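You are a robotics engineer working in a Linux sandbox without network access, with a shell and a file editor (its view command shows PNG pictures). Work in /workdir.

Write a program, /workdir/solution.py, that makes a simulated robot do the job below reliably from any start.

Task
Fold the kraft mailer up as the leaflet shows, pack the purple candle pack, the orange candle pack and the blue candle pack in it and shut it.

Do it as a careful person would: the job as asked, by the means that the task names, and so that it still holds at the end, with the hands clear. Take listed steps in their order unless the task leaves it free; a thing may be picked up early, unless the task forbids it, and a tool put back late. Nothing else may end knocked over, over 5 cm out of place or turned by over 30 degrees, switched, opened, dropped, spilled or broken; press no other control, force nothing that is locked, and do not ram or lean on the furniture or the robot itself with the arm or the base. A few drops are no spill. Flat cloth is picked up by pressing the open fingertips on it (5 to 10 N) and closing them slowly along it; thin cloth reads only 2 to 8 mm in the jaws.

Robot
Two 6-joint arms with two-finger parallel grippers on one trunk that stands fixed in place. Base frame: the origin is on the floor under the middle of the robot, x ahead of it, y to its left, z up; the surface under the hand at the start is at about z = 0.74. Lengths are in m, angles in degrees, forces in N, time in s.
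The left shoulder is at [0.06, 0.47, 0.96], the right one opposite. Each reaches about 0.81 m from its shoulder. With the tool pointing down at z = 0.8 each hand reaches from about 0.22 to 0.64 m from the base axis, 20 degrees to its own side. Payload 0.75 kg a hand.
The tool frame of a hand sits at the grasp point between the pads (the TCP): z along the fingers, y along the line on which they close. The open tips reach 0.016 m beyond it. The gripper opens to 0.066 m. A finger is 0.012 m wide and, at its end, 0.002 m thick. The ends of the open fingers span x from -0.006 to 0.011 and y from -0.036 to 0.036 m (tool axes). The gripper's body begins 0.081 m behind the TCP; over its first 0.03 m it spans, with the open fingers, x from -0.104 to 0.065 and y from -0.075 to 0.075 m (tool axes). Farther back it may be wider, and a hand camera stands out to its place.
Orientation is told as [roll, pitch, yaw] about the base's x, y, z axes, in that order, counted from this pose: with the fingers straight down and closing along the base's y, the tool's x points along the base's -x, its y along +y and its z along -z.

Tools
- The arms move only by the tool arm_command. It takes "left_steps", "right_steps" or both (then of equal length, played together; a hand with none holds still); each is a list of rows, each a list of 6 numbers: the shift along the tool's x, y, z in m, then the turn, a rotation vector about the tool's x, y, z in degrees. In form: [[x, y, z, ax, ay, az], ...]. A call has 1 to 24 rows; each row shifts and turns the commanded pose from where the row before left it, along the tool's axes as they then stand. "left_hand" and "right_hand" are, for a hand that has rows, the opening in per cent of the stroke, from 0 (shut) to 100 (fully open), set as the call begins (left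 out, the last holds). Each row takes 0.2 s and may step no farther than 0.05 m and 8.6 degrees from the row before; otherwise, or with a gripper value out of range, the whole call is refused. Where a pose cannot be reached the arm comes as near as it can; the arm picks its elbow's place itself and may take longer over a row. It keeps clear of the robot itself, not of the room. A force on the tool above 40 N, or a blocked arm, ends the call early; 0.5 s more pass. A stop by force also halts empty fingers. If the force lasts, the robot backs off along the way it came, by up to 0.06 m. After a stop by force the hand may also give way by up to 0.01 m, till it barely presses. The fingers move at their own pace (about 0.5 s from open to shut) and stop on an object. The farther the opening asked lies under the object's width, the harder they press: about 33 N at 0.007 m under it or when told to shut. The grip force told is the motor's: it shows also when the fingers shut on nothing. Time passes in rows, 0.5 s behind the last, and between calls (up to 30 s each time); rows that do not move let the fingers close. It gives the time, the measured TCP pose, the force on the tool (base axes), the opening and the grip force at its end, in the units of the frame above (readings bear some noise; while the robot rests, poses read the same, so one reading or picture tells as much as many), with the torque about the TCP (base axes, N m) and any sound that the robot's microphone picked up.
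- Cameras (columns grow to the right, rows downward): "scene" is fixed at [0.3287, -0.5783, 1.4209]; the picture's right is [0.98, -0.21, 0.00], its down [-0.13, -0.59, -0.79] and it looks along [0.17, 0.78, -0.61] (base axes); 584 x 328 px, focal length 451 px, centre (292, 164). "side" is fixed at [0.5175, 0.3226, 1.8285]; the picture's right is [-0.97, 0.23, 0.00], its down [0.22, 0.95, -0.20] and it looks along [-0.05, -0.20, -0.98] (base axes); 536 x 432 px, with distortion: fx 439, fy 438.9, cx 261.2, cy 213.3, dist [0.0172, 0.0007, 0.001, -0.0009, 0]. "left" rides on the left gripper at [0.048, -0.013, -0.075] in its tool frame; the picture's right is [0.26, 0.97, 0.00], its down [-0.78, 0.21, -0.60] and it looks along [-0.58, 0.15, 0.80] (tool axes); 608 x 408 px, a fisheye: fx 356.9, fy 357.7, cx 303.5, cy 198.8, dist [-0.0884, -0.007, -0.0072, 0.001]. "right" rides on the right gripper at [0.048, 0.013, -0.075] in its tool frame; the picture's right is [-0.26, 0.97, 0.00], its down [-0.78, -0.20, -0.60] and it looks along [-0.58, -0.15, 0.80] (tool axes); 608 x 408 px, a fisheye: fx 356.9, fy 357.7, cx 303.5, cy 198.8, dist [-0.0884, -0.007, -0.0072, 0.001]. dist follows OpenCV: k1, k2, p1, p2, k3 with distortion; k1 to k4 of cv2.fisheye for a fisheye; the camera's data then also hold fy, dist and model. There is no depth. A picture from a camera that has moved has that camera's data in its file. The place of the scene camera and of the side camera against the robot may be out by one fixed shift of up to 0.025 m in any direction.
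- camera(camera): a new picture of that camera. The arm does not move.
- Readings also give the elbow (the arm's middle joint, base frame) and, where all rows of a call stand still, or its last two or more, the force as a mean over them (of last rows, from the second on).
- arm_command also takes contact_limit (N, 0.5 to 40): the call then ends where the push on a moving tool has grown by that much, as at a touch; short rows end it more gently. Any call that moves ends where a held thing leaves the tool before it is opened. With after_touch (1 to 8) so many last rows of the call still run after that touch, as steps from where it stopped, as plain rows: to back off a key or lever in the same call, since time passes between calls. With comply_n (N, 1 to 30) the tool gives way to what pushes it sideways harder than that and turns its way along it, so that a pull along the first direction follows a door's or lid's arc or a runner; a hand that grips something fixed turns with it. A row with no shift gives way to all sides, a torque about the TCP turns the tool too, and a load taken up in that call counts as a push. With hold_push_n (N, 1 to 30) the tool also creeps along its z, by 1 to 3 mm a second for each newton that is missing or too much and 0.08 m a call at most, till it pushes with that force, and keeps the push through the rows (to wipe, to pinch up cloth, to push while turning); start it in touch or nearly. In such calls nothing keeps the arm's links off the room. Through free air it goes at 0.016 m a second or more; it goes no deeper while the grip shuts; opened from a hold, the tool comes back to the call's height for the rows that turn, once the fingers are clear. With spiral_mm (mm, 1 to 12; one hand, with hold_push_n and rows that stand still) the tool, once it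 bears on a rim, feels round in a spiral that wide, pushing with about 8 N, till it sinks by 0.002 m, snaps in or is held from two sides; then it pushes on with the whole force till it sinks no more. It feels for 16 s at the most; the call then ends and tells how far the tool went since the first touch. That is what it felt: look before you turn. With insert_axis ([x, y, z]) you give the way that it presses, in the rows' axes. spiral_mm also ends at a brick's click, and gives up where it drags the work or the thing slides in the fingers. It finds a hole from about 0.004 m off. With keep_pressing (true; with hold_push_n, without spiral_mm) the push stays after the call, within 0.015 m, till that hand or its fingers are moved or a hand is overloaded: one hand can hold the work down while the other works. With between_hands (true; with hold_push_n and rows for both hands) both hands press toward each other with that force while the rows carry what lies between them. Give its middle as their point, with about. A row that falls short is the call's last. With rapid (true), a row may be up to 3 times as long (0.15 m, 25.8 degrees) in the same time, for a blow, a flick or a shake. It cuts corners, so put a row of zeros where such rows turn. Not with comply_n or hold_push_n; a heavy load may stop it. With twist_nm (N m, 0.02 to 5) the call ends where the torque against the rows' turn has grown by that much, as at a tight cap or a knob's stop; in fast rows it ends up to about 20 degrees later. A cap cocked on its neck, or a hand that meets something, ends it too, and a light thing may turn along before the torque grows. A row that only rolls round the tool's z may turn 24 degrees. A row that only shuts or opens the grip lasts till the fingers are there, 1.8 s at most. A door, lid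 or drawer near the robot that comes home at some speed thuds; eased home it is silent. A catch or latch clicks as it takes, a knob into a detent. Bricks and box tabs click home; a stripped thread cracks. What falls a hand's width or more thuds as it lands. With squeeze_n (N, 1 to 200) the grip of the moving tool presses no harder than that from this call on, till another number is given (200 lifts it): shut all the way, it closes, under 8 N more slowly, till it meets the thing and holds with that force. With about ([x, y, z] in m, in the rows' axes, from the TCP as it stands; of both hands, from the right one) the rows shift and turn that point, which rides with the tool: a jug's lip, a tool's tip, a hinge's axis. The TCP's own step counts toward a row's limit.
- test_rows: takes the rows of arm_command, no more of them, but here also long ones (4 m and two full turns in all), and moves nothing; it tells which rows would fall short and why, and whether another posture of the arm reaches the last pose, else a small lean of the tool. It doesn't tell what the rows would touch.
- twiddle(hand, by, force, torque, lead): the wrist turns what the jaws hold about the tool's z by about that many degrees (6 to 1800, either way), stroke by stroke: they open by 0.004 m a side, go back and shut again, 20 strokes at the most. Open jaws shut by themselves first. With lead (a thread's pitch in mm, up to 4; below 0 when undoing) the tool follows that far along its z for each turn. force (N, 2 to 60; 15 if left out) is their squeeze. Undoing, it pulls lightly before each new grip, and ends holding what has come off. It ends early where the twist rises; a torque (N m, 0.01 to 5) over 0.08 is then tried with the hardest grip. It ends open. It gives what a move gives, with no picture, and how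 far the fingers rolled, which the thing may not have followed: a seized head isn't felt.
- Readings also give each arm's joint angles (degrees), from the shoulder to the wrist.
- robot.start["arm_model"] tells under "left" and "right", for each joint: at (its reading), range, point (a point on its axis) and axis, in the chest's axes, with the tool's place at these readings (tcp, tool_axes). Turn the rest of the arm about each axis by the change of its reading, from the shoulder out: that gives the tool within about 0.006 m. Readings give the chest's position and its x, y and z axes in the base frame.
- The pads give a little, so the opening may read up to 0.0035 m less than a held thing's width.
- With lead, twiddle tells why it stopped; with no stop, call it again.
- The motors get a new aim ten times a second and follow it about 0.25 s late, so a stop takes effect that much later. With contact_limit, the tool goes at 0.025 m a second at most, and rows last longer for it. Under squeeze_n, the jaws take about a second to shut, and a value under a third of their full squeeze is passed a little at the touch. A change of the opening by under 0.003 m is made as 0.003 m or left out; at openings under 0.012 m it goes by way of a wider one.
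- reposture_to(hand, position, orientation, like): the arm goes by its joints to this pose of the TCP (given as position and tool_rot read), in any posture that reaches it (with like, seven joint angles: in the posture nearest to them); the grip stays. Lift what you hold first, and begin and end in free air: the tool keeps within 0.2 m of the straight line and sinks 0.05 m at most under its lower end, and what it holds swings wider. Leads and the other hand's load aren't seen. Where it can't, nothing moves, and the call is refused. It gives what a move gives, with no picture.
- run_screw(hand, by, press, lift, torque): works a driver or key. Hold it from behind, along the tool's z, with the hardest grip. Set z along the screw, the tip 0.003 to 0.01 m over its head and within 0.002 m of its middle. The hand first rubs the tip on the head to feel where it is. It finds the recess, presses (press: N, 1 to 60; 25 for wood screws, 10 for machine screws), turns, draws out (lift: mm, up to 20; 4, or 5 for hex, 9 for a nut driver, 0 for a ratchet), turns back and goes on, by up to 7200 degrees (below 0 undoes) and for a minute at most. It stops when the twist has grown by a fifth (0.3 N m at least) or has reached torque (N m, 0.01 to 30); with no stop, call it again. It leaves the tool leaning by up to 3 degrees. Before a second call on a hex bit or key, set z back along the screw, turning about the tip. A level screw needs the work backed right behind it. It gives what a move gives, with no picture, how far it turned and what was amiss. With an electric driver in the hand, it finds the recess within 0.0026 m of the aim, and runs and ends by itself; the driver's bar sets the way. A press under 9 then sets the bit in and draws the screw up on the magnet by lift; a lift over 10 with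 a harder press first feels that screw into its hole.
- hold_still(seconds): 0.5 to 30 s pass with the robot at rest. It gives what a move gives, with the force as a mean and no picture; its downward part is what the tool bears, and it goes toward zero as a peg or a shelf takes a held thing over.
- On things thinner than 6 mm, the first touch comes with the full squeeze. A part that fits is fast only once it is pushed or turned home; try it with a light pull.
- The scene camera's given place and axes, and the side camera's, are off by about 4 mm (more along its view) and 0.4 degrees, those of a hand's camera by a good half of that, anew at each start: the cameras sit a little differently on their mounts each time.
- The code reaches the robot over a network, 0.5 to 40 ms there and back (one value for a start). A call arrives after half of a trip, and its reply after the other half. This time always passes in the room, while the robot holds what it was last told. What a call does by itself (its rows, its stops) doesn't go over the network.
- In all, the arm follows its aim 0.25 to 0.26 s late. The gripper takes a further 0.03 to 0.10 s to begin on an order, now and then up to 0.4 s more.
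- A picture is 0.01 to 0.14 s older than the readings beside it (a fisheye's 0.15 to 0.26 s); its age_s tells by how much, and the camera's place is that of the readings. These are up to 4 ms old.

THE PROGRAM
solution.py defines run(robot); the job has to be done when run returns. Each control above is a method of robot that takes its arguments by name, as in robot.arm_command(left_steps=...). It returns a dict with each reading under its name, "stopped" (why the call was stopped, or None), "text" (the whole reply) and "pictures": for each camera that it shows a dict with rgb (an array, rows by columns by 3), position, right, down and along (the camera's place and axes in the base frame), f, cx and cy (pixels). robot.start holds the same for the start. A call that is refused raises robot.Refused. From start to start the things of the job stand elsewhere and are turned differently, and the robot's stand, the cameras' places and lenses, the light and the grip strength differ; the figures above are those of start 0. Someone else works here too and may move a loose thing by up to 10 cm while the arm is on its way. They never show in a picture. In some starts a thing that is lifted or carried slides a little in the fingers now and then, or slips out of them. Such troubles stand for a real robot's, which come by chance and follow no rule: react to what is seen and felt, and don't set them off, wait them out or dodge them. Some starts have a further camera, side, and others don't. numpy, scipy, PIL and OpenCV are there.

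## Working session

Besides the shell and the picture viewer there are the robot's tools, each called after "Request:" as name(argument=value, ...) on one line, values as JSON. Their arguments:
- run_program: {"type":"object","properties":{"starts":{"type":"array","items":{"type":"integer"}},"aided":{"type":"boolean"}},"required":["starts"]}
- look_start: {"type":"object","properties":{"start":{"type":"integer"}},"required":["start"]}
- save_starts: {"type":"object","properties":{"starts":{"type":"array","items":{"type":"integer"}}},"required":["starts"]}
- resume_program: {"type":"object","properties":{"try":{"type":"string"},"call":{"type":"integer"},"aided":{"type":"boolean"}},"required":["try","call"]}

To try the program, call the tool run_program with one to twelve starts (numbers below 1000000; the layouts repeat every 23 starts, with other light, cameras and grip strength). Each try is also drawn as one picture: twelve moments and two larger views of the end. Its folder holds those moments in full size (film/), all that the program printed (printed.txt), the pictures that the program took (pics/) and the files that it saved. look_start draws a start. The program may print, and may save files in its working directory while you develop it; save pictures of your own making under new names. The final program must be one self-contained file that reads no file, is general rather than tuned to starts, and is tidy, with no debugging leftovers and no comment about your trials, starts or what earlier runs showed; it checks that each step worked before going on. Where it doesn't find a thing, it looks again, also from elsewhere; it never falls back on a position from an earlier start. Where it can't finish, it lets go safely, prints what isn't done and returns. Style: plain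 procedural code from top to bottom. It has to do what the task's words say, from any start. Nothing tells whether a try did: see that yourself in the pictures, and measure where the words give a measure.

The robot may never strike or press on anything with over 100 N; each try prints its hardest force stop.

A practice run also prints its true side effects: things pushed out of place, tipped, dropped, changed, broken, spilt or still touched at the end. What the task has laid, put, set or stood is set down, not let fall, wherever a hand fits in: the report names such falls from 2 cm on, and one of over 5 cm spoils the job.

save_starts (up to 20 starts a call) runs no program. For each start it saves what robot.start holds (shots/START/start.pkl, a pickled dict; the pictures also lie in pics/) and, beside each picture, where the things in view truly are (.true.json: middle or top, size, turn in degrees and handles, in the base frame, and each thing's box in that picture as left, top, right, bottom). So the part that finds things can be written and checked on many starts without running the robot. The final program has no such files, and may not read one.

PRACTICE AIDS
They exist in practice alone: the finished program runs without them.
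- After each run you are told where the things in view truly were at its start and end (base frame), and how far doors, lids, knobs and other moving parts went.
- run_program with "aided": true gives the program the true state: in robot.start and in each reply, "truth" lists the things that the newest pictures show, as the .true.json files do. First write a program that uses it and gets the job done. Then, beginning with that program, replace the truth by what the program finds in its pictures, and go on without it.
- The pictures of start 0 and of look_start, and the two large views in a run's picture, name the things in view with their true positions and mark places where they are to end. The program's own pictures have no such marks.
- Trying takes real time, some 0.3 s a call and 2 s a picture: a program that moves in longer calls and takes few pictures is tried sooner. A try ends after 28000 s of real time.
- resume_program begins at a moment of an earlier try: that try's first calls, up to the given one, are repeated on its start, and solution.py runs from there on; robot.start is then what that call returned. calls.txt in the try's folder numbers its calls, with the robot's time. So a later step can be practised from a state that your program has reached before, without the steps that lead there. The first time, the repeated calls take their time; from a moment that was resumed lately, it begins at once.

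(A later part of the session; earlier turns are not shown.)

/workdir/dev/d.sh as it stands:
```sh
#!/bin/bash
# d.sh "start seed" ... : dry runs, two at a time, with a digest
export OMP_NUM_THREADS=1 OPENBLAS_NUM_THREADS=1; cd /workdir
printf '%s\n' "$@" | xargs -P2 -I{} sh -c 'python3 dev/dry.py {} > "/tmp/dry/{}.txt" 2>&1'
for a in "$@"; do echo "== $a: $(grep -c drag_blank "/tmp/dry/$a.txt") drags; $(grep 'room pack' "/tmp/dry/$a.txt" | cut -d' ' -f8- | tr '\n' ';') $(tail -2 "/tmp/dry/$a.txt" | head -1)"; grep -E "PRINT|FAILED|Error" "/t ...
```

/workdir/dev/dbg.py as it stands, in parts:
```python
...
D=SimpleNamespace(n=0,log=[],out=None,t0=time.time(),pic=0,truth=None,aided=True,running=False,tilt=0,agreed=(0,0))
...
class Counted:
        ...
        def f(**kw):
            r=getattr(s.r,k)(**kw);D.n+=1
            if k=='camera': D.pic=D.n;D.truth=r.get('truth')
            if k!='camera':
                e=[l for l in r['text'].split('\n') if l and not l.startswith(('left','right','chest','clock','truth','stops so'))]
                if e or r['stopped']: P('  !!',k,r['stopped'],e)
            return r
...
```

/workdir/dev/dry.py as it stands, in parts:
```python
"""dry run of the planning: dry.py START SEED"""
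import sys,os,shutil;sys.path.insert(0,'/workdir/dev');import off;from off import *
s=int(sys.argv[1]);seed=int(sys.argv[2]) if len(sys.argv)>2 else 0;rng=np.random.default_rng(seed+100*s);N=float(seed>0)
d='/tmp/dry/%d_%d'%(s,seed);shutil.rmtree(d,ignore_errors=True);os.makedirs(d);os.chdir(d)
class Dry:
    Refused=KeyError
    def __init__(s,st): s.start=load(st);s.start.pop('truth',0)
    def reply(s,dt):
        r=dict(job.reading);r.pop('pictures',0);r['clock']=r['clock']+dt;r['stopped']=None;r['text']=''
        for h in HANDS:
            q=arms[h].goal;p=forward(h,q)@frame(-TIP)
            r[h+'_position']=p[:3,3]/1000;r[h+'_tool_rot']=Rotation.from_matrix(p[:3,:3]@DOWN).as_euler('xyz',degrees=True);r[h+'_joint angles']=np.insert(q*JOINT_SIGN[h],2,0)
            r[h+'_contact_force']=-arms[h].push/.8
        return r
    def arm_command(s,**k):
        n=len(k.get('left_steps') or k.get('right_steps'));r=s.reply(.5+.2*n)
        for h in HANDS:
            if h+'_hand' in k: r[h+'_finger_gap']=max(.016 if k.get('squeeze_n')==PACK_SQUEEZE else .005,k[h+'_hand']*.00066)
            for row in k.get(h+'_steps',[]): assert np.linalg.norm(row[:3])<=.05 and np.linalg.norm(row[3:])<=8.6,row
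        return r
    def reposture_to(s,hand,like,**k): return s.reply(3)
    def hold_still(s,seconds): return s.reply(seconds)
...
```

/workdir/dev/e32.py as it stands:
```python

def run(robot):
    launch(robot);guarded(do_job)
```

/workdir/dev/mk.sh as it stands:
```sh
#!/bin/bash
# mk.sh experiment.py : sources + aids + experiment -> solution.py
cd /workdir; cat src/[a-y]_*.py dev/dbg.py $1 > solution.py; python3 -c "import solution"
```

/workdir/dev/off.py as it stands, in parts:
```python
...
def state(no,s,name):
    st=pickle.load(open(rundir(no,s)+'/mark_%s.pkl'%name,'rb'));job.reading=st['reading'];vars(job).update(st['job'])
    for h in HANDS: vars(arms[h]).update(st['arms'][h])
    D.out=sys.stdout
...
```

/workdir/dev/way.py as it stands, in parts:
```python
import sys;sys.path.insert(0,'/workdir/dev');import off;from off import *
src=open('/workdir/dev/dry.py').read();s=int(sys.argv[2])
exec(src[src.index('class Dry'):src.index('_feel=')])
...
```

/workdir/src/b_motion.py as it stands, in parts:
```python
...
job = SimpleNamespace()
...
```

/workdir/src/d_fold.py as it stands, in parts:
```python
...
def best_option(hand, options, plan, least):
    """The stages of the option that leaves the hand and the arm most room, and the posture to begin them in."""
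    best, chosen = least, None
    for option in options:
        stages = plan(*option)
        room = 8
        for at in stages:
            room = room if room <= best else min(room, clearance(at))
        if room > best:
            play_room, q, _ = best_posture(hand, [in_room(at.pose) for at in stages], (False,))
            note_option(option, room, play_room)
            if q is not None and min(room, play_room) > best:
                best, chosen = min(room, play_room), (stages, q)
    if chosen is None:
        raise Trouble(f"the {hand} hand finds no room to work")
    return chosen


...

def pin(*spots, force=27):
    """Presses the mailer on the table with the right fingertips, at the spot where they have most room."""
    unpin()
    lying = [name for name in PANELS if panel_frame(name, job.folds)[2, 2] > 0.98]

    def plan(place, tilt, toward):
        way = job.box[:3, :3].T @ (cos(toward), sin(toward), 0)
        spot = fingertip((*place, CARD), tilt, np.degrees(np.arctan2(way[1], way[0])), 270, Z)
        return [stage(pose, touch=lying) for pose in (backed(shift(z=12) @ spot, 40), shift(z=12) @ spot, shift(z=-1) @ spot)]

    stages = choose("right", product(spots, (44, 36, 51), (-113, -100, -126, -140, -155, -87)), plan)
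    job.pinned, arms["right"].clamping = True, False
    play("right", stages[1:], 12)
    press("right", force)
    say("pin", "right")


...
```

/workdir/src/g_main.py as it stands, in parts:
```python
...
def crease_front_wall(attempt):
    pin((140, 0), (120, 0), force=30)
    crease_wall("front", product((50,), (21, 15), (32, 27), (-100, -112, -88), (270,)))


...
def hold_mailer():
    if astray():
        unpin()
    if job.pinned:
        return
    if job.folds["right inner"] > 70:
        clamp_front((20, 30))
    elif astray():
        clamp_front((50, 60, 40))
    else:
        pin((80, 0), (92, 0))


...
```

```bash
cd /workdir && grep -E "room|pin|crease" "/tmp/dry/5 1.txt" | grep -v PRINT | tail -4; cat > /tmp/sv.py <<'E'
import sys;sys.path.insert(0,'/workdir/dev');import off;from off import *
src=open('/workdir/dev/dry.py').read();s=int(sys.argv[2])
exec(src[src.index('class Dry'):src.index('_feel=')])
state(int(sys.argv[1]),s,sys.argv[3]);job.place=job.box;job.robot=Dry(s);off.still_there=lambda:True;D.aided=False;off.say=lambda *a:0;off.note_option=lambda *a:0
def S(f,*a):
    keep=off.choose;off.choose=survey
    try: f(*a)
    except Trouble: pass
    off.choose=keep
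for e in sys.argv[4:]: exec(e)
E
cp /tmp/sv.py dev/sv.py; OMP_NUM_THREADS=1 python3 dev/sv.py 88 2 wing2 'S(twist_flap,"tuck",92,product((-55,-30,-10,15),(25,35,45,55),(1,-1)))' | cut -c1-110
```

```text
#157 t369 crease_wall (401 241 -95) 5s
#160 t377    room ((140, 0), 44, -155):8/11
#164 t385 pin (398 243 -95) 1s
#164 t385 FAILED Exception('no room') best_option:56 < choose:1203 < crease_wall:1463 < w:39 < crease_front_wall:1987 < achieve:1928 < fold_walls:1999 < do_job:2163 < guarded:2286
(-55, 25, 1) -5 stage 7 left wing | arm -17 q4=-186@7 / -103 q6=274@7
(-55, 25, -1) -5 stage 7 left wing | arm -104 q6=275@7 / 1 straight@5
(-55, 35, 1) -5 stage 7 left wing | arm 2 q4=-167@7 / -102 q6=273@7
(-55, 35, -1) -5 stage 7 left wing | arm -102 q6=273@7 / 16 q5=-89@7
(-55, 45, 1) -5 stage 7 left wing | arm 20 q4=-149@7 / -99 q6=270@7
(-55, 45, -1) -5 stage 7 left wing | arm -100 q6=271@7 / 19 q5=-86@7
(-55, 55, 1) -5 stage 8 left wing | arm 36 q4=-133@7 / -95 q6=266@7
(-55, 55, -1) -4 stage 7 left wing | arm -95 q6=266@7 / 21 q5=-84@7
(-30, 25, 1) -1 stage 7 left wing | arm -22 q4=-191@6 / -104 q6=275@7
(-30, 25, -1) 9 stage 7 left wing | arm -105 q6=276@7 / -5 straight@5
(-30, 35, 1) -5 stage 7 left wing | arm -3 q4=-172@7 / -103 q6=274@7
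(-30, 35, -1) -4 stage 7 left wing | arm -103 q6=274@7 / 18 q5=-87@7
(-30, 45, 1) -5 stage 8 left wing | arm 15 q4=-154@7 / -100 q6=271@7
(-30, 45, -1) -4 stage 8 left wing | arm -100 q6=271@7 / 20 q5=-85@7
(-30, 55, 1) -5 stage 8 left wing | arm 31 q4=-138@7 / -95 q6=266@7
(-30, 55, -1) -5 stage 8 left wing | arm -95 q6=266@7 / 22 q5=-83@7
(-10, 25, 1) 12 stage 7 front | arm -43 q4=-212@11 / -110 q6=281@11
(-10, 25, -1) 7 stage 7 left wing | arm -0 other@7 / -0 other@7
(-10, 35, 1) 2 stage 7 left wing | arm -7 q4=-176@8 / -103 q6=274@7
(-10, 35, -1) -0 stage 7 left wing | arm -103 q6=274@7 / 20 q5=-85@7
(-10, 45, 1) -6 stage 7 left wing | arm 11 q4=-158@7 / -100 q6=271@7
(-10, 45, -1) -4 stage 7 left wing | arm -100 q6=271@7 / 22 q5=-83@7
(-10, 55, 1) -7 stage 7 left wing | arm 28 q4=-141@7 / -95 q6=266@7
(-10, 55, -1) -7 stage 7 left wing | arm -96 q6=267@7 / 24 q5=-81@7
(15, 25, 1) 11 stage 7 front | arm -95 q6=-266@10 / -174 q4=343@7
(15, 25, -1) 10 stage 7 left wing | arm -10 other@7 / -173 q4=342@7
(15, 35, 1) 4 stage 7 left wing | arm -11 q4=-180@8 / -104 q6=275@7
(15, 35, -1) -7 stage 7 left wing | arm -104 q6=275@7 / 4 other@7
(15, 45, 1) 5 stage 7 left wing | arm 7 q4=-162@8 / -101 q6=272@7
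(15, 45, -1) -14 stage 7 left wing | arm -101 q6=272@7 / 24 q5=-81@7
(15, 55, 1) -5 stage 7 left wing | arm 23 q4=-146@7 / -96 q6=267@7
(15, 55, -1) -15 stage 7 left wing | arm -96 q6=267@7 / 25 q5=-80@7
```

```bash
cd /workdir && cat > /tmp/e.py <<'E'
import sys;sys.path.insert(0,'/workdir/dev');from ed import *
sub('d','''            if q is not None and min(room, play_room) > best:
                best, chosen = min(room, play_room), (stages, q)''','''            if q is not None and min(room, play_room - 4) > best:
                best, chosen = min(room, play_room - 4), (stages, q)''')
sub('d','def pin(*spots, force=27):','def pin(*spots, force=27, azimuths=(-113, -100, -126, -140, -155, -87)):')
sub('d','product(spots, (44, 36, 51), (-113, -100, -126, -140, -155, -87))','product(spots, (44, 36, 51), azimuths)')
sub('g','pin((140, 0), (120, 0), force=30)','pin((140, 0), (155, 0), force=30, azimuths=(-113, -100, -126, -87))')
sub('g','product((50,), (21, 15), (32, 27), (-100, -112, -88), (270,))','product((50, 35), (21, 15), (32, 27), (-100, -112, -88), (270,))')
E
python3 /tmp/e.py; dev/d.sh "5 1" "15 1" "20 2" "22 3";  grep -E "room|felt" "/tmp/dry/5 1.txt" | cut -d' ' -f3- | tr -s ' ' | paste -sd' ' | fold -w 200; dev/mk.sh dev/e32.py
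```

```text
== 5 1: 5 drags; 38 25;90 23;88 30; #617 t1426 real 102
#617 t1426 PRINT The mailer is folded, packed and shut.
== 15 1: 2 drags; 70 36;132 41;130 42; #581 t1354 real 85
#581 t1354 PRINT The mailer is folded, packed and shut.
== 20 2: 4 drags; 99 29;103 37;102 36; #601 t1406 real 88
#601 t1406 PRINT The mailer is folded, packed and shut.
== 22 3: 5 drags; 156 47;276 47;280 52; #603 t1398 real 92
#603 t1398 PRINT The mailer is folded, packed and shut.
 room ((125, -30), 51, -87):8/5  room ((140, 0), 44, -140):8/16  room ((125, 102), 51, -155):8/8  room ((140, 0), 36, -140):8/13  room (-82, 58, 35, 142, 180):-2/3  room ((140, 0), 36, -126):7/15  roo
m (35, 15, 27, -88, 270):6/9  room ((92, 0), 51, -87):4/2  room (50, 212):-1/18  room (55, 150, 90):8/12  room (14, 25, 4, -1):6/6  room (60, 38):8/2  room (-22, 18, 0):-2/6  room (-8, 44, 200):8/47  
room (30, 38):8/0  room (50, 212):-1/20  room (30, 44):8/1  room (42, 135, 180):8/16  room (20, 25, 4, -1):7/11  room (-14, 12, 180):-4/6  room (-16, 44, 200):8/38  room (172, 25, 1):8/19  room (15, 1
):8/27  room pack 38 25  room (0, 28):7/12  room (16, 230, 90):0/5 felt  room pack 90 23  room (1, 28):5/15  room (22, 250, 270):0/36 felt  room pack 88 30  room (2, 28):6/19  room (22, 250, 270):1/37
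 felt  room (30, 50):-3/18  room (172, 15, -1):8/16  room (15, 1):8/27  room (-10, 35, -1):2/8  room (20, 44, -45, 270):4/10  room (-22, 45, -1):8/21
```

```bash
cd /workdir && dev/mk.sh dev/e32.py && OMP_NUM_THREADS=1 python3 dev/sv.py 88 13 turned 'S(clamp_front,(10,30,50))' | cut -c1-110; OMP_NUM_THREADS=1 python3 dev/sv.py 88 13 ears 'job.pinned=False;S(clamp_front,(40,60))' | cut -c1-110
```

```text
(10, 50) 2 stage 2 right outer | arm 3 q2=67@2 / 3 q2=67@2
(10, 44) 7 stage 2 right outer | arm -1 q2=71@2 / -1 q2=71@2
(10, 56) -2 stage 2 right outer | arm 4 q2=66@2 / 4 q2=66@2
(10, 38) 13 stage 2 right outer | arm -999 far@1 / -999 far@1
(30, 50) 2 stage 2 right top | arm 8 q2=62@2 / 8 q2=62@2
(30, 44) 8 stage 2 right top | arm 6 q2=64@2 / 6 q2=64@2
(30, 56) -3 stage 2 right inner | arm 8 q2=62@2 / 8 q2=62@2
(30, 38) 15 stage 2 front | arm 2 q2=68@2 / 2 q2=68@2
(50, 50) -2 stage 2 right top | arm 12 q2=58@2 / 12 q2=58@2
(50, 44) 1 stage 2 right top | arm 11 q2=59@2 / 11 q2=59@2
(50, 56) -5 stage 2 right top | arm 12 q2=58@2 / 12 q2=58@2
(50, 38) 6 stage 2 right top | arm 8 q2=62@2 / 8 q2=62@2
(40, 50) 3 stage 2 right front ear | arm 7 q2=63@2 / 7 q2=63@2
(40, 44) 12 stage 2 right front ear | arm 5 q2=65@2 / 5 q2=65@2
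(40, 56) -4 stage 2 right front ear | arm 8 q2=62@2 / 8 q2=62@2
(40, 38) 12 stage 2 front | arm -0 q2=70@2 / -0 q2=70@2
(60, 50) 12 stage 2 front | arm 12 q2=58@2 / 12 q2=58@2
(60, 44) 12 stage 2 front | arm 11 q2=59@2 / 11 q2=59@2
(60, 56) 12 stage 2 right front ear | arm 13 q2=57@2 / 13 q2=57@2
(60, 38) 12 stage 2 front | arm 8 q2=62@2 / 8 q2=62@2
```

```bash
cd /workdir && sed -i 's/clamp_front((20, 30))/clamp_front((20, 30, 45))/' src/g_main.py && dev/mk.sh dev/e32.py && cat > dev/sum.sh <<'E'
#!/bin/bash
# sum.sh RUN : one digest per start
for f in /workdir/runs/$(printf %03d $((10#$1)))_start*/out.txt; do s=${f#*_start}; s=${s%/*}
echo "$s: $(grep MARK $f | tail -1 | cut -d' ' -f2,4) | $(grep -E 'PRINT|FAILED' $f | sed -E 's/^#[0-9]+ t([0-9]+) (PRINT )?/\1 /; s/Trouble with //' | cut -c1-110 | tr '\n' '|') LOOKS $(grep -c LOOK $f)"; done
E
chmod +x dev/sum.sh
```

```text
(no output)
```

Request:
run_program(starts=[0,2,3,7,11,15,16,17,19,20,21,22], aided=true)

```text
start 0: the program ran to its end; ended at 786 s after 545 calls; force stops 0; side effects: mailer right side is still touched; picture: runs/089_start0/film.png
truly, at the start (base frame, m): kraft mailer middle [0.428, 0.267, 0.741], turned -56.0 degrees; candle pack middle [0.304, -0.091, 0.787], turned -89.0 degrees; kraft mailer inside top [0.431, 0.269, 0.743], turned -56.0 degrees; candle pack middle [0.368, -0.09, 0.787], turned -89.0 degrees; candle pack middle [0.432, -0.089, 0.787], turned -89.0 degrees; kraft mailer front wall middle [0.356, 0.218, 0.741], turned to 0.0 degrees (shut 90.0, open 0.0); kraft mailer left front ear middle [0.288, 0.322, 0.741], turned to -0.0 degrees (shut 90.0, open 0.0); kraft mailer right front ear middle [0.427, 0.117, 0.741], turned to -0.0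 degrees (shut 90.0, open 0.0); kraft mailer left outer wall middle [0.352, 0.379, 0.741], turned to -0.0 degrees (shut 90.0, open 0.0); kraft mailer right outer wall middle [0.504, 0.154, 0.741], turned to -0.0 degrees (shut 90.0, open 0.0); kraft mailer back wall middle [0.5, 0.315, 0.741], turned to -0.0 degrees (shut 90.0, open 0.0); kraft mailer left wall top middle [0.332, 0.409, 0.741], turned to 0.0 degrees (shut 90.0, open 0.0); order rack middle [0.368, -0.09, 0.756], turned -89.0 degrees; kraft mailer right wall top middle [0.524, 0.124, 0.741], turned to 0.0 degrees (shut 90.0, open 0.0); kraft mailer left back ear middle [0.429, 0.417, 0.741], turned to 0.0 degrees (shut 90.0, open 0.0); kraft mailer right back ear middle [0.568, 0.212, 0.741], turned to 0.0 degrees (shut 90.0, open 0.0)
truly, at the end (base frame, m): kraft mailer middle [0.401, 0.237, 0.741], turned -94.0 degrees; candle pack middle [0.304, -0.091, 0.787], turned -89.0 degrees; kraft mailer inside top [0.405, 0.237, 0.743], turned -94.0 degrees; candle pack middle [0.368, -0.09, 0.787], turned -89.0 degrees; candle pack middle [0.432, -0.089, 0.787], turned -89.0 degrees; kraft mailer right outer wall middle [0.391, 0.102, 0.741], turned to -0.0 degrees (shut 90.0, open 0.0); kraft mailer right wall top middle [0.388, 0.066, 0.742], turned to 1.3 degrees (shut 90.0, open 0.0); kraft mailer right front ear middle [0.332, 0.119, 0.772], turned to -11.1 degrees (shut 90.0, open 0.0); kraft mailer right inner wall middle [0.386, 0.031, 0.742], turned to 0.0 degrees (shut 90.0, open 0.0); kraft mailer right back ear middle [0.453, 0.11, 0.772], turned to -12.2 degrees (shut 90.0, open 0.0); kraft mailer front wall middle [0.346, 0.242, 0.774], turned to 87.5 degrees (shut 90.0, open 0.0); kraft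 mailer right lid wing middle [0.456, 0.117, 0.859], turned to -4.5 degrees (shut 90.0, open 0.0); kraft mailer back wall middle [0.457, 0.233, 0.774], turned to 86.4 degrees (shut 90.0, open 0.0); kraft mailer lid middle [0.463, 0.233, 0.859], turned to -0.6 degrees (shut 90.0, open 0.0); order rack middle [0.368, -0.09, 0.756], turned -89.0 degrees; kraft mailer left front ear middle [0.354, 0.365, 0.773], turned to -3.7 degrees (shut 90.0, open 0.0)
truly, parts that move: kraft mailer front wall turns from 90 (shut) to 0 (open) degrees: 0 at the start, 0 to 147.2 on the way, 87.5 at the end; kraft mailer left front ear turns from 90 (shut) to 0 (open) degrees: -0 at the start, -27 to 63.5 on the way, -3.7 at the end; kraft mailer right front ear turns from 90 (shut) to 0 (open) degrees: -0 at the start, -25.4 to 0.3 on the way, -11.1 at the end; kraft mailer left outer wall turns from 90 (shut) to 0 (open) degrees: -0 at the start, -0.2 to 0.2 on the way, 0 at the end; kraft mailer right outer wall turns from 90 (shut) to 0 (open) degrees: -0 at the start, -0 to 1.3 on the way, -0 at the end; kraft mailer back wall turns from 90 (shut) to 0 (open) degrees: -0 at the start, -0.1 to 147.6 on the way, 86.4 at the end; kraft mailer left wall top turns from 90 (shut) to 0 (open) degrees: 0 at the start, 0 to 0 on the way, -0 at the end; kraft mailer right wall top turns from 90 (shut) to 0 (open) degrees: 0 at the start, 0 to 1.3 on the way, 1.3 at the end

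start 2: the program ran to its end; ended at 597 s after 386 calls; force stops 0; side effects: mailer right side is still touched; picture: runs/089_start2/film.png
truly, at the start (base frame, m): kraft mailer middle [0.355, 0.121, 0.741], turned -125.0 degrees; candle pack middle [0.317, -0.311, 0.787], turned -90.0 degrees; kraft mailer inside top [0.358, 0.119, 0.743], turned -125.0 degrees; candle pack middle [0.381, -0.311, 0.787], turned -90.0 degrees; candle pack middle [0.445, -0.311, 0.787], turned -90.0 degrees; order rack middle [0.381, -0.311, 0.756], turned -90.0 degrees; kraft mailer right outer wall middle [0.278, 0.009, 0.741], turned to -0.0 degrees (shut 90.0, open 0.0); kraft mailer right front ear middle [0.215, 0.067, 0.741], turned to -0.0 degrees (shut 90.0, open 0.0); kraft mailer right wall top middle [0.257, -0.021, 0.741], turned to -0.0 degrees (shut 90.0, open 0.0); kraft mailer front wall middle [0.284, 0.17, 0.741], turned to 0.0 degrees (shut 90.0, open 0.0); kraft mailer right back ear middle [0.355, -0.029, 0.741], turned to 0.0 degrees (shut 90.0, open 0.0); kraft mailer right inner wall middle [0.237, -0.05, 0.741], turned to 0.0 degrees (shut 90.0, open 0.0); kraft mailer back wall middle [0.426, 0.072, 0.741], turned to -0.0 degrees (shut 90.0, open 0.0); kraft mailer right lid wing middle [0.43, -0.072, 0.741], turned to 0.0 degrees (shut 90.0, open 0.0); red t-shirt middle [0.67, -0.457, 0.767], its own corners (two of the hem, then the upper outer ends) [[0.644, -0.534, 0.745], [0.567, -0.38, 0.745], [0.695, -0.393, 0.745], [0.683, -0.478, 0.745]], the middle of its top edge [0.697, -0.39, 0.746], 19% lying open; kraft mailer left front ear middle [0.355, 0.271, 0.741], turned to -0.0 degrees (shut 90.0, open 0.0)
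truly, at the end (base frame, m): kraft mailer middle [0.391, 0.234, 0.741], turned -94.0 degrees; candle pack middle [0.317, -0.311, 0.787], turned -90.0 degrees; candle pack middle [0.381, -0.311, 0.787], turned -90.0 degrees; candle pack middle [0.445, -0.311, 0.787], turned -90.0 degrees; kraft mailer right outer wall middle [0.381, 0.098, 0.741], turned to -0.0 degrees (shut 90.0, open 0.0); kraft mailer right wall top middle [0.379, 0.063, 0.742], turned to 1.5 degrees (shut 90.0, open 0.0); kraft mailer right inner wall middle [0.376, 0.027, 0.743], turned to 0.3 degrees (shut 90.0, open 0.0); kraft mailer right front ear middle [0.322, 0.115, 0.772], turned to -11.3 degrees (shut 90.0, open 0.0); kraft mailer right back ear middle [0.445, 0.108, 0.773], turned to -21.5 degrees (shut 90.0, open 0.0); kraft mailer front wall middle [0.336, 0.238, 0.774], turned to 87.6 degrees (shut 90.0, open 0.0); kraft mailer right lid wing middle [0.435, 0.114, 0.859], turned to 0.9 degrees (shut 90.0, open 0.0); kraft mailer back wall middle [0.445, 0.23, 0.774], turned to 90.2 degrees (shut 90.0, open 0.0); kraft mailer lid middle [0.444, 0.23, 0.859], turned to 1.1 degrees (shut 90.0, open 0.0); kraft mailer tuck flap middle [0.442, 0.23, 0.94], turned to 0.2 degrees (shut 90.0, open 0.0); kraft mailer left front ear middle [0.344, 0.362, 0.773], turned to -3.5 degrees (shut 90.0, open 0.0); kraft mailer left lid wing middle [0.452, 0.346, 0.859], turned to 1.2 degrees (shut 90.0, open 0.0)
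truly, parts that move: kraft mailer right outer wall turns from 90 (shut) to 0 (open) degrees: -0 at the start, -4.5 to 0.9 on the way, -0 at the end; kraft mailer right front ear turns from 90 (shut) to 0 (open) degrees: -0 at the start, -25.5 to -0 on the way, -11.3 at the end; kraft mailer right wall top turns from 90 (shut) to 0 (open) degrees: -0 at the start, -0.2 to 3.1 on the way, 1.5 at the end; kraft mailer front wall turns from 90 (shut) to 0 (open) degrees: 0 at the start, -0.4 to 147.2 on the way, 87.6 at the end; kraft mailer right back ear turns from 90 (shut) to 0 (open) degrees: 0 at the start, -45.6 to 1 on the way, -21.5 at the end; kraft mailer right inner wall turns from 90 (shut) to 0 (open) degrees: 0 at the start, 0 to 0.3 on the way, 0.3 at the end; kraft mailer back wall turns from 90 (shut) to 0 (open) degrees: -0 at the start, -0 to 143.8 on the way, 90.2 at the end; kraft mailer right lid wing turns from 90 (shut) to 0 (open) degrees: 0 at the start, 0 to 0.9 on the way, 0.9 at the end

start 3: the program ran to its end; ended at 658 s after 453 calls; force stops 0; side effects: mailer right side is still touched; picture: runs/089_start3/film.png
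truly, at the start (base frame, m): kraft mailer middle [0.362, 0.038, 0.741], turned -51.0 degrees; candle pack middle [0.321, -0.263, 0.787], turned -179.0 degrees; kraft mailer inside top [0.365, 0.041, 0.743], turned -51.0 degrees; candle pack middle [0.322, -0.327, 0.787], turned -179.0 degrees; candle pack middle [0.324, -0.391, 0.787], turned -179.0 degrees; kraft mailer front wall middle [0.295, -0.016, 0.741], turned to 0.0 degrees (shut 90.0, open 0.0); order rack middle [0.322, -0.327, 0.756], turned -179.0 degrees; kraft mailer left front ear middle [0.218, 0.08, 0.741], turned to -0.0 degrees (shut 90.0, open 0.0); kraft mailer right front ear middle [0.374, -0.112, 0.741], turned to -0.0 degrees (shut 90.0, open 0.0); kraft mailer left outer wall middle [0.277, 0.144, 0.741], turned to -0.0 degrees (shut 90.0, open 0.0); red t-shirt middle [0.67, -0.457, 0.767], its own corners (two of the hem, then the upper outer ends) [[0.644, -0.534, 0.745], [0.567, -0.38, 0.745], [0.695, -0.393, 0.745], [0.683, -0.478, 0.745]], the middle of its top edge [0.697, -0.39, 0.746], 19% lying open; kraft mailer right outer wall middle [0.448, -0.067, 0.741], turned to -0.0 degrees (shut 90.0, open 0.0); kraft mailer back wall middle [0.43, 0.093, 0.741], turned to -0.0 degrees (shut 90.0, open 0.0); kraft mailer left wall top middle [0.254, 0.171, 0.741], turned to -0.0 degrees (shut 90.0, open 0.0); plastic tray middle [0.65, -0.47, 0.758], turned -90.0 degrees; kraft mailer left back ear middle [0.35, 0.188, 0.741], turned to 0.0 degrees (shut 90.0, open 0.0)
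truly, at the end (base frame, m): kraft mailer middle [0.388, 0.242, 0.741], turned -92.0 degrees; candle pack middle [0.321, -0.263, 0.787], turned -179.0 degrees; kraft mailer inside top [0.392, 0.242, 0.743], turned -92.0 degrees; candle pack middle [0.322, -0.327, 0.787], turned -179.0 degrees; candle pack middle [0.324, -0.391, 0.787], turned -179.0 degrees; kraft mailer right outer wall middle [0.383, 0.106, 0.741], turned to -0.0 degrees (shut 90.0, open 0.0); kraft mailer right wall top middle [0.382, 0.07, 0.742], turned to 1.5 degrees (shut 90.0, open 0.0); kraft mailer right inner wall middle [0.38, 0.035, 0.743], turned to 0.4 degrees (shut 90.0, open 0.0); kraft mailer right front ear middle [0.324, 0.121, 0.772], turned to -9.8 degrees (shut 90.0, open 0.0); kraft mailer right back ear middle [0.446, 0.117, 0.772], turned to -18.7 degrees (shut 90.0, open 0.0); kraft mailer front wall middle [0.333, 0.244, 0.774], turned to 86.9 degrees (shut 90.0, open 0.0); kraft mailer right lid wing middle [0.439, 0.124, 0.859], turned to 1.0 degrees (shut 90.0, open 0.0); kraft mailer back wall middle [0.443, 0.24, 0.774], turned to 89.0 degrees (shut 90.0, open 0.0); kraft mailer lid middle [0.444, 0.24, 0.859], turned to 0.9 degrees (shut 90.0, open 0.0); kraft mailer tuck flap middle [0.444, 0.24, 0.94], turned to 0.1 degrees (shut 90.0, open 0.0); kraft mailer left front ear middle [0.336, 0.368, 0.772], turned to -3.6 degrees (shut 90.0, open 0.0)
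truly, parts that move: kraft mailer front wall turns from 90 (shut) to 0 (open) degrees: 0 at the start, -0.4 to 146.5 on the way, 86.9 at the end; kraft mailer left front ear turns from 90 (shut) to 0 (open) degrees: -0 at the start, -24.9 to 60.5 on the way, -3.6 at the end; kraft mailer right front ear turns from 90 (shut) to 0 (open) degrees: -0 at the start, -23.3 to 0.7 on the way, -9.8 at the end; kraft mailer left outer wall turns from 90 (shut) to 0 (open) degrees: -0 at the start, -0.8 to 0.7 on the way, 0.1 at the end; kraft mailer right outer wall turns from 90 (shut) to 0 (open) degrees: -0 at the start, -0.1 to 1.6 on the way, -0 at the end; kraft mailer back wall turns from 90 (shut) to 0 (open) degrees: -0 at the start, -0 to 145.4 on the way, 89 at the end; kraft mailer left wall top turns from 90 (shut) to 0 (open) degrees: -0 at the start, -0 to 0.4 on the way, 0.4 at the end; kraft mailer left back ear turns from 90 (shut) to 0 (open) degrees: 0 at the start, -39.7 to 0.2 on the way, -18.7 at the end

start 7: the program ran to its end; ended at 536 s after 326 calls; force stops 0; side effects: mailer right side is still touched; picture: runs/089_start7/film.png
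truly, at the start (base frame, m): kraft mailer middle [0.334, 0.185, 0.741], turned -109.0 degrees; candle pack middle [0.306, -0.174, 0.787], turned -79.0 degrees; kraft mailer inside top [0.337, 0.184, 0.743], turned -109.0 degrees; candle pack middle [0.369, -0.162, 0.787], turned -79.0 degrees; candle pack middle [0.432, -0.149, 0.787], turned -79.0 degrees; order rack middle [0.369, -0.162, 0.756], turned -79.0 degrees; kraft mailer right outer wall middle [0.29, 0.056, 0.741], turned to -0.0 degrees (shut 90.0, open 0.0); kraft mailer right back ear middle [0.374, 0.041, 0.741], turned to 0.0 degrees (shut 90.0, open 0.0); kraft mailer back wall middle [0.416, 0.157, 0.741], turned to -0.0 degrees (shut 90.0, open 0.0); kraft mailer right inner wall middle [0.267, -0.011, 0.741], turned to 0.0 degrees (shut 90.0, open 0.0); kraft mailer right wall top middle [0.278, 0.022, 0.741], turned to 0.0 degrees (shut 90.0, open 0.0); kraft mailer right front ear middle [0.213, 0.095, 0.741], turned to -0.0 degrees (shut 90.0, open 0.0); kraft mailer front wall middle [0.252, 0.213, 0.741], turned to -0.0 degrees (shut 90.0, open 0.0); kraft mailer right lid wing middle [0.459, 0.02, 0.741], turned to 0.0 degrees (shut 90.0, open 0.0); kraft mailer lid middle [0.496, 0.13, 0.741], turned to -0.0 degrees (shut 90.0, open 0.0); kraft mailer left back ear middle [0.454, 0.275, 0.741], turned to 0.0 degrees (shut 90.0, open 0.0)
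truly, at the end (base frame, m): kraft mailer middle [0.386, 0.239, 0.741], turned -94.0 degrees; candle pack middle [0.306, -0.174, 0.787], turned -79.0 degrees; kraft mailer inside top [0.39, 0.239, 0.743], turned -94.0 degrees; candle pack middle [0.369, -0.162, 0.787], turned -79.0 degrees; candle pack middle [0.432, -0.149, 0.787], turned -79.0 degrees; kraft mailer right outer wall middle [0.377, 0.103, 0.741], turned to -0.0 degrees (shut 90.0, open 0.0); kraft mailer right wall top middle [0.374, 0.068, 0.742], turned to 1.3 degrees (shut 90.0, open 0.0); kraft mailer right inner wall middle [0.372, 0.033, 0.743], turned to 0.4 degrees (shut 90.0, open 0.0); kraft mailer right front ear middle [0.318, 0.12, 0.772], turned to -10.0 degrees (shut 90.0, open 0.0); kraft mailer right back ear middle [0.44, 0.113, 0.772], turned to -19.6 degrees (shut 90.0, open 0.0); kraft mailer front wall middle [0.331, 0.243, 0.774], turned to 87.1 degrees (shut 90.0, open 0.0); kraft mailer right lid wing middle [0.433, 0.12, 0.859], turned to 0.4 degrees (shut 90.0, open 0.0); kraft mailer back wall middle [0.441, 0.235, 0.774], turned to 89.2 degrees (shut 90.0, open 0.0); kraft mailer lid middle [0.441, 0.235, 0.859], turned to 0.8 degrees (shut 90.0, open 0.0); kraft mailer tuck flap middle [0.441, 0.235, 0.94], turned to 0.1 degrees (shut 90.0, open 0.0); kraft mailer left front ear middle [0.338, 0.367, 0.772], turned to -3.7 degrees (shut 90.0, open 0.0)
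truly, parts that move: kraft mailer right outer wall turns from 90 (shut) to 0 (open) degrees: -0 at the start, -2 to 1.1 on the way, -0 at the end; kraft mailer right back ear turns from 90 (shut) to 0 (open) degrees: 0 at the start, -41.6 to 0.5 on the way, -19.6 at the end; kraft mailer back wall turns from 90 (shut) to 0 (open) degrees: -0 at the start, -0 to 151.7 on the way, 89.2 at the end; kraft mailer right inner wall turns from 90 (shut) to 0 (open) degrees: 0 at the start, 0 to 0.4 on the way, 0.4 at the end; kraft mailer right wall top turns from 90 (shut) to 0 (open) degrees: 0 at the start, -0.3 to 1.3 on the way, 1.3 at the end; kraft mailer right front ear turns from 90 (shut) to 0 (open) degrees: -0 at the start, -23.6 to 0.1 on the way, -10 at the end; kraft mailer front wall turns from 90 (shut) to 0 (open) degrees: -0 at the start, -0.2 to 146.6 on the way, 87.1 at the end; kraft mailer right lid wing turns from 90 (shut) to 0 (open) degrees: 0 at the start, 0 to 0.4 on the way, 0.4 at the end

start 11: the program ran to its end; ended at 674 s after 428 calls; force stops 0; side effects: mailer right side is still touched; picture: runs/089_start11/film.png
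truly, at the start (base frame, m): kraft mailer middle [0.357, 0.204, 0.741], turned -61.0 degrees; candle pack middle [0.306, -0.162, 0.787], turned -94.0 degrees; kraft mailer inside top [0.361, 0.206, 0.743], turned -61.0 degrees; candle pack middle [0.37, -0.167, 0.787], turned -94.0 degrees; candle pack middle [0.434, -0.172, 0.787], turned -94.0 degrees; kraft mailer front wall middle [0.282, 0.162, 0.741], turned to 0.0 degrees (shut 90.0, open 0.0); kraft mailer right front ear middle [0.344, 0.054, 0.741], turned to -0.0 degrees (shut 90.0, open 0.0); kraft mailer right outer wall middle [0.424, 0.085, 0.741], turned to -0.0 degrees (shut 90.0, open 0.0); order rack middle [0.37, -0.167, 0.756], turned -94.0 degrees; kraft mailer right wall top middle [0.442, 0.054, 0.741], turned to 0.0 degrees (shut 90.0, open 0.0); kraft mailer back wall middle [0.433, 0.247, 0.741], turned to -0.0 degrees (shut 90.0, open 0.0); kraft mailer left front ear middle [0.222, 0.27, 0.741], turned to -0.0 degrees (shut 90.0, open 0.0); kraft mailer right back ear middle [0.492, 0.138, 0.741], turned to 0.0 degrees (shut 90.0, open 0.0); kraft mailer left outer wall middle [0.29, 0.322, 0.741], turned to -0.0 degrees (shut 90.0, open 0.0); kraft mailer right inner wall middle [0.459, 0.024, 0.741], turned to 0.0 degrees (shut 90.0, open 0.0); kraft mailer left wall top middle [0.273, 0.354, 0.741], turned to -0.0 degrees (shut 90.0, open 0.0)
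truly, at the end (base frame, m): kraft mailer middle [0.382, 0.235, 0.741], turned -93.0 degrees; candle pack middle [0.306, -0.162, 0.787], turned -94.0 degrees; kraft mailer inside top [0.386, 0.235, 0.743], turned -93.0 degrees; candle pack middle [0.37, -0.167, 0.787], turned -94.0 degrees; candle pack middle [0.434, -0.172, 0.787], turned -94.0 degrees; kraft mailer right outer wall middle [0.375, 0.099, 0.741], turned to -0.0 degrees (shut 90.0, open 0.0); kraft mailer right wall top middle [0.373, 0.064, 0.742], turned to 1.5 degrees (shut 90.0, open 0.0); kraft mailer right inner wall middle [0.37, 0.028, 0.743], turned to 0.3 degrees (shut 90.0, open 0.0); kraft mailer right front ear middle [0.315, 0.116, 0.772], turned to -11.7 degrees (shut 90.0, open 0.0); kraft mailer right back ear middle [0.439, 0.11, 0.773], turned to -24.1 degrees (shut 90.0, open 0.0); kraft mailer front wall middle [0.327, 0.238, 0.774], turned to 87.7 degrees (shut 90.0, open 0.0); kraft mailer right lid wing middle [0.427, 0.116, 0.859], turned to 1.3 degrees (shut 90.0, open 0.0); kraft mailer back wall middle [0.436, 0.232, 0.774], turned to 90.8 degrees (shut 90.0, open 0.0); kraft mailer lid middle [0.434, 0.232, 0.859], turned to 0.8 degrees (shut 90.0, open 0.0); kraft mailer tuck flap middle [0.432, 0.232, 0.94], turned to 0.1 degrees (shut 90.0, open 0.0); kraft mailer left front ear middle [0.333, 0.362, 0.773], turned to -3.6 degrees (shut 90.0, open 0.0)
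truly, parts that move: kraft mailer front wall turns from 90 (shut) to 0 (open) degrees: 0 at the start, 0 to 147.5 on the way, 87.7 at the end; kraft mailer right front ear turns from 90 (shut) to 0 (open) degrees: -0 at the start, -26.4 to 0.2 on the way, -11.7 at the end; kraft mailer right outer wall turns from 90 (shut) to 0 (open) degrees: -0 at the start, -0.2 to 1.4 on the way, -0 at the end; kraft mailer right wall top turns from 90 (shut) to 0 (open) degrees: 0 at the start, -0.2 to 1.5 on the way, 1.5 at the end; kraft mailer back wall turns from 90 (shut) to 0 (open) degrees: -0 at the start, -0 to 154.2 on the way, 90.8 at the end; kraft mailer left front ear turns from 90 (shut) to 0 (open) degrees: -0 at the start, -27.8 to 63.5 on the way, -3.6 at the end; kraft mailer right back ear turns from 90 (shut) to 0 (open) degrees: 0 at the start, -50.6 to 1.4 on the way, -24.1 at the end; kraft mailer left outer wall turns from 90 (shut) to 0 (open) degrees: -0 at the start, -0 to 0.2 on the way, 0.1 at the end

start 15: the program ran to its end; ended at 563 s after 374 calls; force stops 0; side effects: mailer right side is still touched; picture: runs/089_start15/film.png
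truly, at the start (base frame, m): kraft mailer middle [0.384, 0.218, 0.741], turned -90.0 degrees; candle pack middle [0.272, -0.127, 0.787], turned -94.0 degrees; kraft mailer inside top [0.388, 0.218, 0.743], turned -90.0 degrees; candle pack middle [0.336, -0.131, 0.787], turned -94.0 degrees; candle pack middle [0.4, -0.135, 0.787], turned -94.0 degrees; order rack middle [0.336, -0.131, 0.756], turned -94.0 degrees; kraft mailer front wall middle [0.297, 0.218, 0.741], turned to 0.0 degrees (shut 90.0, open 0.0); kraft mailer right front ear middle [0.298, 0.094, 0.741], turned to -0.0 degrees (shut 90.0, open 0.0); kraft mailer right inner wall middle [0.383, 0.011, 0.741], turned to 0.0 degrees (shut 90.0, open 0.0); kraft mailer right outer wall middle [0.383, 0.082, 0.741], turned to -0.0 degrees (shut 90.0, open 0.0); kraft mailer right wall top middle [0.383, 0.046, 0.741], turned to 0.0 degrees (shut 90.0, open 0.0); kraft mailer right back ear middle [0.468, 0.094, 0.741], turned to 0.0 degrees (shut 90.0, open 0.0); kraft mailer back wall middle [0.47, 0.217, 0.741], turned to -0.0 degrees (shut 90.0, open 0.0); kraft mailer left front ear middle [0.299, 0.342, 0.741], turned to -0.0 degrees (shut 90.0, open 0.0); kraft mailer left outer wall middle [0.384, 0.354, 0.741], turned to -0.0 degrees (shut 90.0, open 0.0); kraft mailer left back ear middle [0.469, 0.341, 0.741], turned to 0.0 degrees (shut 90.0, open 0.0)
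truly, at the end (base frame, m): kraft mailer middle [0.388, 0.244, 0.741], turned -92.0 degrees; candle pack middle [0.272, -0.127, 0.787], turned -94.0 degrees; kraft mailer inside top [0.392, 0.244, 0.743], turned -92.0 degrees; candle pack middle [0.336, -0.131, 0.787], turned -94.0 degrees; candle pack middle [0.4, -0.135, 0.787], turned -94.0 degrees; kraft mailer right outer wall middle [0.382, 0.108, 0.741], turned to -0.0 degrees (shut 90.0, open 0.0); kraft mailer right wall top middle [0.381, 0.072, 0.742], turned to 1.3 degrees (shut 90.0, open 0.0); kraft mailer right inner wall middle [0.379, 0.037, 0.742], turned to 0.2 degrees (shut 90.0, open 0.0); kraft mailer right front ear middle [0.323, 0.123, 0.772], turned to -12.1 degrees (shut 90.0, open 0.0); kraft mailer right back ear middle [0.445, 0.119, 0.773], turned to -20.0 degrees (shut 90.0, open 0.0); kraft mailer front wall middle [0.333, 0.246, 0.774], turned to 87.9 degrees (shut 90.0, open 0.0); kraft mailer right lid wing middle [0.436, 0.126, 0.859], turned to 0.4 degrees (shut 90.0, open 0.0); kraft mailer back wall middle [0.442, 0.242, 0.774], turned to 89.7 degrees (shut 90.0, open 0.0); kraft mailer lid middle [0.442, 0.242, 0.859], turned to 1.0 degrees (shut 90.0, open 0.0); kraft mailer tuck flap middle [0.44, 0.242, 0.94], turned to 0.3 degrees (shut 90.0, open 0.0); kraft mailer left front ear middle [0.337, 0.37, 0.773], turned to -3.7 degrees (shut 90.0, open 0.0)
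truly, parts that move: kraft mailer front wall turns from 90 (shut) to 0 (open) degrees: 0 at the start, 0 to 147.7 on the way, 87.9 at the end; kraft mailer right front ear turns from 90 (shut) to 0 (open) degrees: -0 at the start, -27.1 to 0.4 on the way, -12.1 at the end; kraft mailer right inner wall turns from 90 (shut) to 0 (open) degrees: 0 at the start, 0 to 0.3 on the way, 0.2 at the end; kraft mailer right outer wall turns from 90 (shut) to 0 (open) degrees: -0 at the start, -2.8 to 0.9 on the way, -0 at the end; kraft mailer right wall top turns from 90 (shut) to 0 (open) degrees: 0 at the start, -0.1 to 1.9 on the way, 1.3 at the end; kraft mailer right back ear turns from 90 (shut) to 0 (open) degrees: 0 at the start, -42.8 to 0.7 on the way, -20 at the end; kraft mailer back wall turns from 90 (shut) to 0 (open) degrees: -0 at the start, -0 to 152 on the way, 89.7 at the end; kraft mailer left front ear turns from 90 (shut) to 0 (open) degrees: -0 at the start, -27.8 to 63.1 on the way, -3.7 at the end

start 16: the program ran to its end; ended at 644 s after 420 calls; force stops 0; side effects: mailer right side is still touched; picture: runs/089_start16/film.png
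truly, at the start (base frame, m): kraft mailer middle [0.347, 0.079, 0.741], turned -63.0 degrees; candle pack middle [0.3, -0.26, 0.787], turned -90.0 degrees; kraft mailer inside top [0.35, 0.081, 0.743], turned -63.0 degrees; candle pack middle [0.364, -0.259, 0.787], turned -90.0 degrees; candle pack middle [0.428, -0.259, 0.787], turned -90.0 degrees; order rack middle [0.364, -0.259, 0.756], turned -90.0 degrees; kraft mailer front wall middle [0.27, 0.039, 0.741], turned to 0.0 degrees (shut 90.0, open 0.0); kraft mailer back wall middle [0.424, 0.119, 0.741], turned to -0.0 degrees (shut 90.0, open 0.0); kraft mailer right outer wall middle [0.409, -0.042, 0.741], turned to -0.0 degrees (shut 90.0, open 0.0); kraft mailer right front ear middle [0.328, -0.07, 0.741], turned to -0.0 degrees (shut 90.0, open 0.0); red t-shirt middle [0.67, -0.407, 0.767], its own corners (two of the hem, then the upper outer ends) [[0.644, -0.484, 0.745], [0.567, -0.329, 0.745], [0.696, -0.342, 0.745], [0.683, -0.428, 0.745]], the middle of its top edge [0.697, -0.34, 0.746], 19% lying open; kraft mailer right back ear middle [0.479, 0.008, 0.741], turned to 0.0 degrees (shut 90.0, open 0.0); plastic tray middle [0.65, -0.42, 0.758], turned -90.0 degrees; kraft mailer left outer wall middle [0.284, 0.2, 0.741], turned to -0.0 degrees (shut 90.0, open 0.0); kraft mailer right wall top middle [0.425, -0.074, 0.741], turned to 0.0 degrees (shut 90.0, open 0.0); kraft mailer left front ear middle [0.214, 0.15, 0.741], turned to -0.0 degrees (shut 90.0, open 0.0)
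truly, at the end (base frame, m): kraft mailer middle [0.386, 0.239, 0.741], turned -94.0 degrees; candle pack middle [0.3, -0.26, 0.787], turned -90.0 degrees; kraft mailer inside top [0.39, 0.239, 0.743], turned -94.0 degrees; candle pack middle [0.364, -0.259, 0.787], turned -90.0 degrees; candle pack middle [0.428, -0.259, 0.787], turned -90.0 degrees; kraft mailer right outer wall middle [0.377, 0.103, 0.741], turned to -0.0 degrees (shut 90.0, open 0.0); kraft mailer right wall top middle [0.375, 0.068, 0.742], turned to 1.4 degrees (shut 90.0, open 0.0); kraft mailer right inner wall middle [0.373, 0.032, 0.743], turned to 0.3 degrees (shut 90.0, open 0.0); kraft mailer right front ear middle [0.318, 0.12, 0.772], turned to -10.8 degrees (shut 90.0, open 0.0); kraft mailer right back ear middle [0.44, 0.113, 0.773], turned to -19.6 degrees (shut 90.0, open 0.0); kraft mailer front wall middle [0.33, 0.243, 0.774], turned to 87.4 degrees (shut 90.0, open 0.0); kraft mailer right lid wing middle [0.432, 0.12, 0.859], turned to 0.3 degrees (shut 90.0, open 0.0); kraft mailer back wall middle [0.44, 0.236, 0.774], turned to 89.5 degrees (shut 90.0, open 0.0); kraft mailer lid middle [0.44, 0.236, 0.859], turned to 1.1 degrees (shut 90.0, open 0.0); kraft mailer tuck flap middle [0.439, 0.236, 0.94], turned to 0.1 degrees (shut 90.0, open 0.0); kraft mailer left front ear middle [0.336, 0.366, 0.773], turned to -3.4 degrees (shut 90.0, open 0.0)
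truly, parts that move: kraft mailer front wall turns from 90 (shut) to 0 (open) degrees: 0 at the start, 0 to 147 on the way, 87.4 at the end; kraft mailer back wall turns from 90 (shut) to 0 (open) degrees: -0 at the start, -0 to 146 on the way, 89.5 at the end; kraft mailer right outer wall turns from 90 (shut) to 0 (open) degrees: -0 at the start, -1.6 to 0.5 on the way, -0 at the end; kraft mailer right front ear turns from 90 (shut) to 0 (open) degrees: -0 at the start, -24.9 to 0.3 on the way, -10.8 at the end; kraft mailer right back ear turns from 90 (shut) to 0 (open) degrees: 0 at the start, -41.8 to 0.7 on the way, -19.6 at the end; kraft mailer left outer wall turns from 90 (shut) to 0 (open) degrees: -0 at the start, -0 to 0.4 on the way, 0.1 at the end; kraft mailer right wall top turns from 90 (shut) to 0 (open) degrees: 0 at the start, -0.2 to 1.4 on the way, 1.4 at the end; kraft mailer left front ear turns from 90 (shut) to 0 (open) degrees: -0 at the start, -26.2 to 58.3 on the way, -3.4 at the end

start 17: the program ran to its end; ended at 627 s after 399 calls; force stops 0; side effects: mailer right side is still touched; picture: runs/089_start17/film.png
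truly, at the start (base frame, m): kraft mailer middle [0.441, 0.218, 0.741], turned -66.0 degrees; candle pack middle [0.442, -0.203, 0.787], turned 46.0 degrees; kraft mailer inside top [0.445, 0.219, 0.743], turned -66.0 degrees; candle pack middle [0.396, -0.159, 0.787], turned 46.0 degrees; candle pack middle [0.35, -0.115, 0.787], turned 46.0 degrees; order rack middle [0.396, -0.159, 0.756], turned 46.0 degrees; kraft mailer right front ear middle [0.413, 0.07, 0.741], turned to -0.0 degrees (shut 90.0, open 0.0); kraft mailer right inner wall middle [0.524, 0.028, 0.741], turned to 0.0 degrees (shut 90.0, open 0.0); kraft mailer right wall top middle [0.51, 0.06, 0.741], turned to 0.0 degrees (shut 90.0, open 0.0); kraft mailer front wall middle [0.362, 0.183, 0.741], turned to 0.0 degrees (shut 90.0, open 0.0); kraft mailer right outer wall middle [0.496, 0.093, 0.741], turned to -0.0 degrees (shut 90.0, open 0.0); kraft mailer left front ear middle [0.314, 0.297, 0.741], turned to -0.0 degrees (shut 90.0, open 0.0); kraft mailer left outer wall middle [0.387, 0.342, 0.741], turned to -0.0 degrees (shut 90.0, open 0.0); kraft mailer right back ear middle [0.569, 0.138, 0.741], turned to 0.0 degrees (shut 90.0, open 0.0); kraft mailer back wall middle [0.52, 0.252, 0.741], turned to -0.0 degrees (shut 90.0, open 0.0); kraft mailer left wall top middle [0.372, 0.375, 0.741], turned to 0.0 degrees (shut 90.0, open 0.0)
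truly, at the end (base frame, m): kraft mailer middle [0.385, 0.237, 0.741], turned -94.0 degrees; candle pack middle [0.442, -0.203, 0.787], turned 46.0 degrees; kraft mailer inside top [0.389, 0.237, 0.743], turned -94.0 degrees; candle pack middle [0.396, -0.159, 0.787], turned 46.0 degrees; candle pack middle [0.35, -0.115, 0.787], turned 46.0 degrees; kraft mailer right outer wall middle [0.375, 0.102, 0.741], turned to -0.0 degrees (shut 90.0, open 0.0); kraft mailer right wall top middle [0.373, 0.066, 0.742], turned to 1.5 degrees (shut 90.0, open 0.0); kraft mailer right inner wall middle [0.371, 0.031, 0.742], turned to 0.1 degrees (shut 90.0, open 0.0); kraft mailer right front ear middle [0.316, 0.118, 0.772], turned to -12.6 degrees (shut 90.0, open 0.0); kraft mailer right back ear middle [0.439, 0.111, 0.773], turned to -21.0 degrees (shut 90.0, open 0.0); kraft mailer front wall middle [0.33, 0.241, 0.774], turned to 88.0 degrees (shut 90.0, open 0.0); kraft mailer right lid wing middle [0.43, 0.118, 0.859], turned to 0.5 degrees (shut 90.0, open 0.0); kraft mailer back wall middle [0.438, 0.234, 0.774], turned to 89.9 degrees (shut 90.0, open 0.0); kraft mailer lid middle [0.438, 0.234, 0.859], turned to 1.0 degrees (shut 90.0, open 0.0); kraft mailer tuck flap middle [0.436, 0.234, 0.94], turned to 0.2 degrees (shut 90.0, open 0.0); kraft mailer left front ear middle [0.336, 0.365, 0.773], turned to -3.8 degrees (shut 90.0, open 0.0)
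truly, parts that move: kraft mailer right front ear turns from 90 (shut) to 0 (open) degrees: -0 at the start, -27.8 to 0.4 on the way, -12.6 at the end; kraft mailer right inner wall turns from 90 (shut) to 0 (open) degrees: 0 at the start, 0 to 0.1 on the way, 0.1 at the end; kraft mailer right wall top turns from 90 (shut) to 0 (open) degrees: 0 at the start, 0 to 1.5 on the way, 1.5 at the end; kraft mailer front wall turns from 90 (shut) to 0 (open) degrees: 0 at the start, 0 to 148 on the way, 88 at the end; kraft mailer right outer wall turns from 90 (shut) to 0 (open) degrees: -0 at the start, -0.9 to 0.6 on the way, -0 at the end; kraft mailer left front ear turns from 90 (shut) to 0 (open) degrees: -0 at the start, -27.8 to 65.6 on the way, -3.8 at the end; kraft mailer left outer wall turns from 90 (shut) to 0 (open) degrees: -0 at the start, -0 to 0.4 on the way, 0 at the end; kraft mailer right back ear turns from 90 (shut) to 0 (open) degrees: 0 at the start, -44.3 to 0.6 on the way, -21 at the end

start 19: the program ran to its end; ended at 685 s after 443 calls; force stops 0; side effects: mailer right side is still touched; picture: runs/089_start19/film.png
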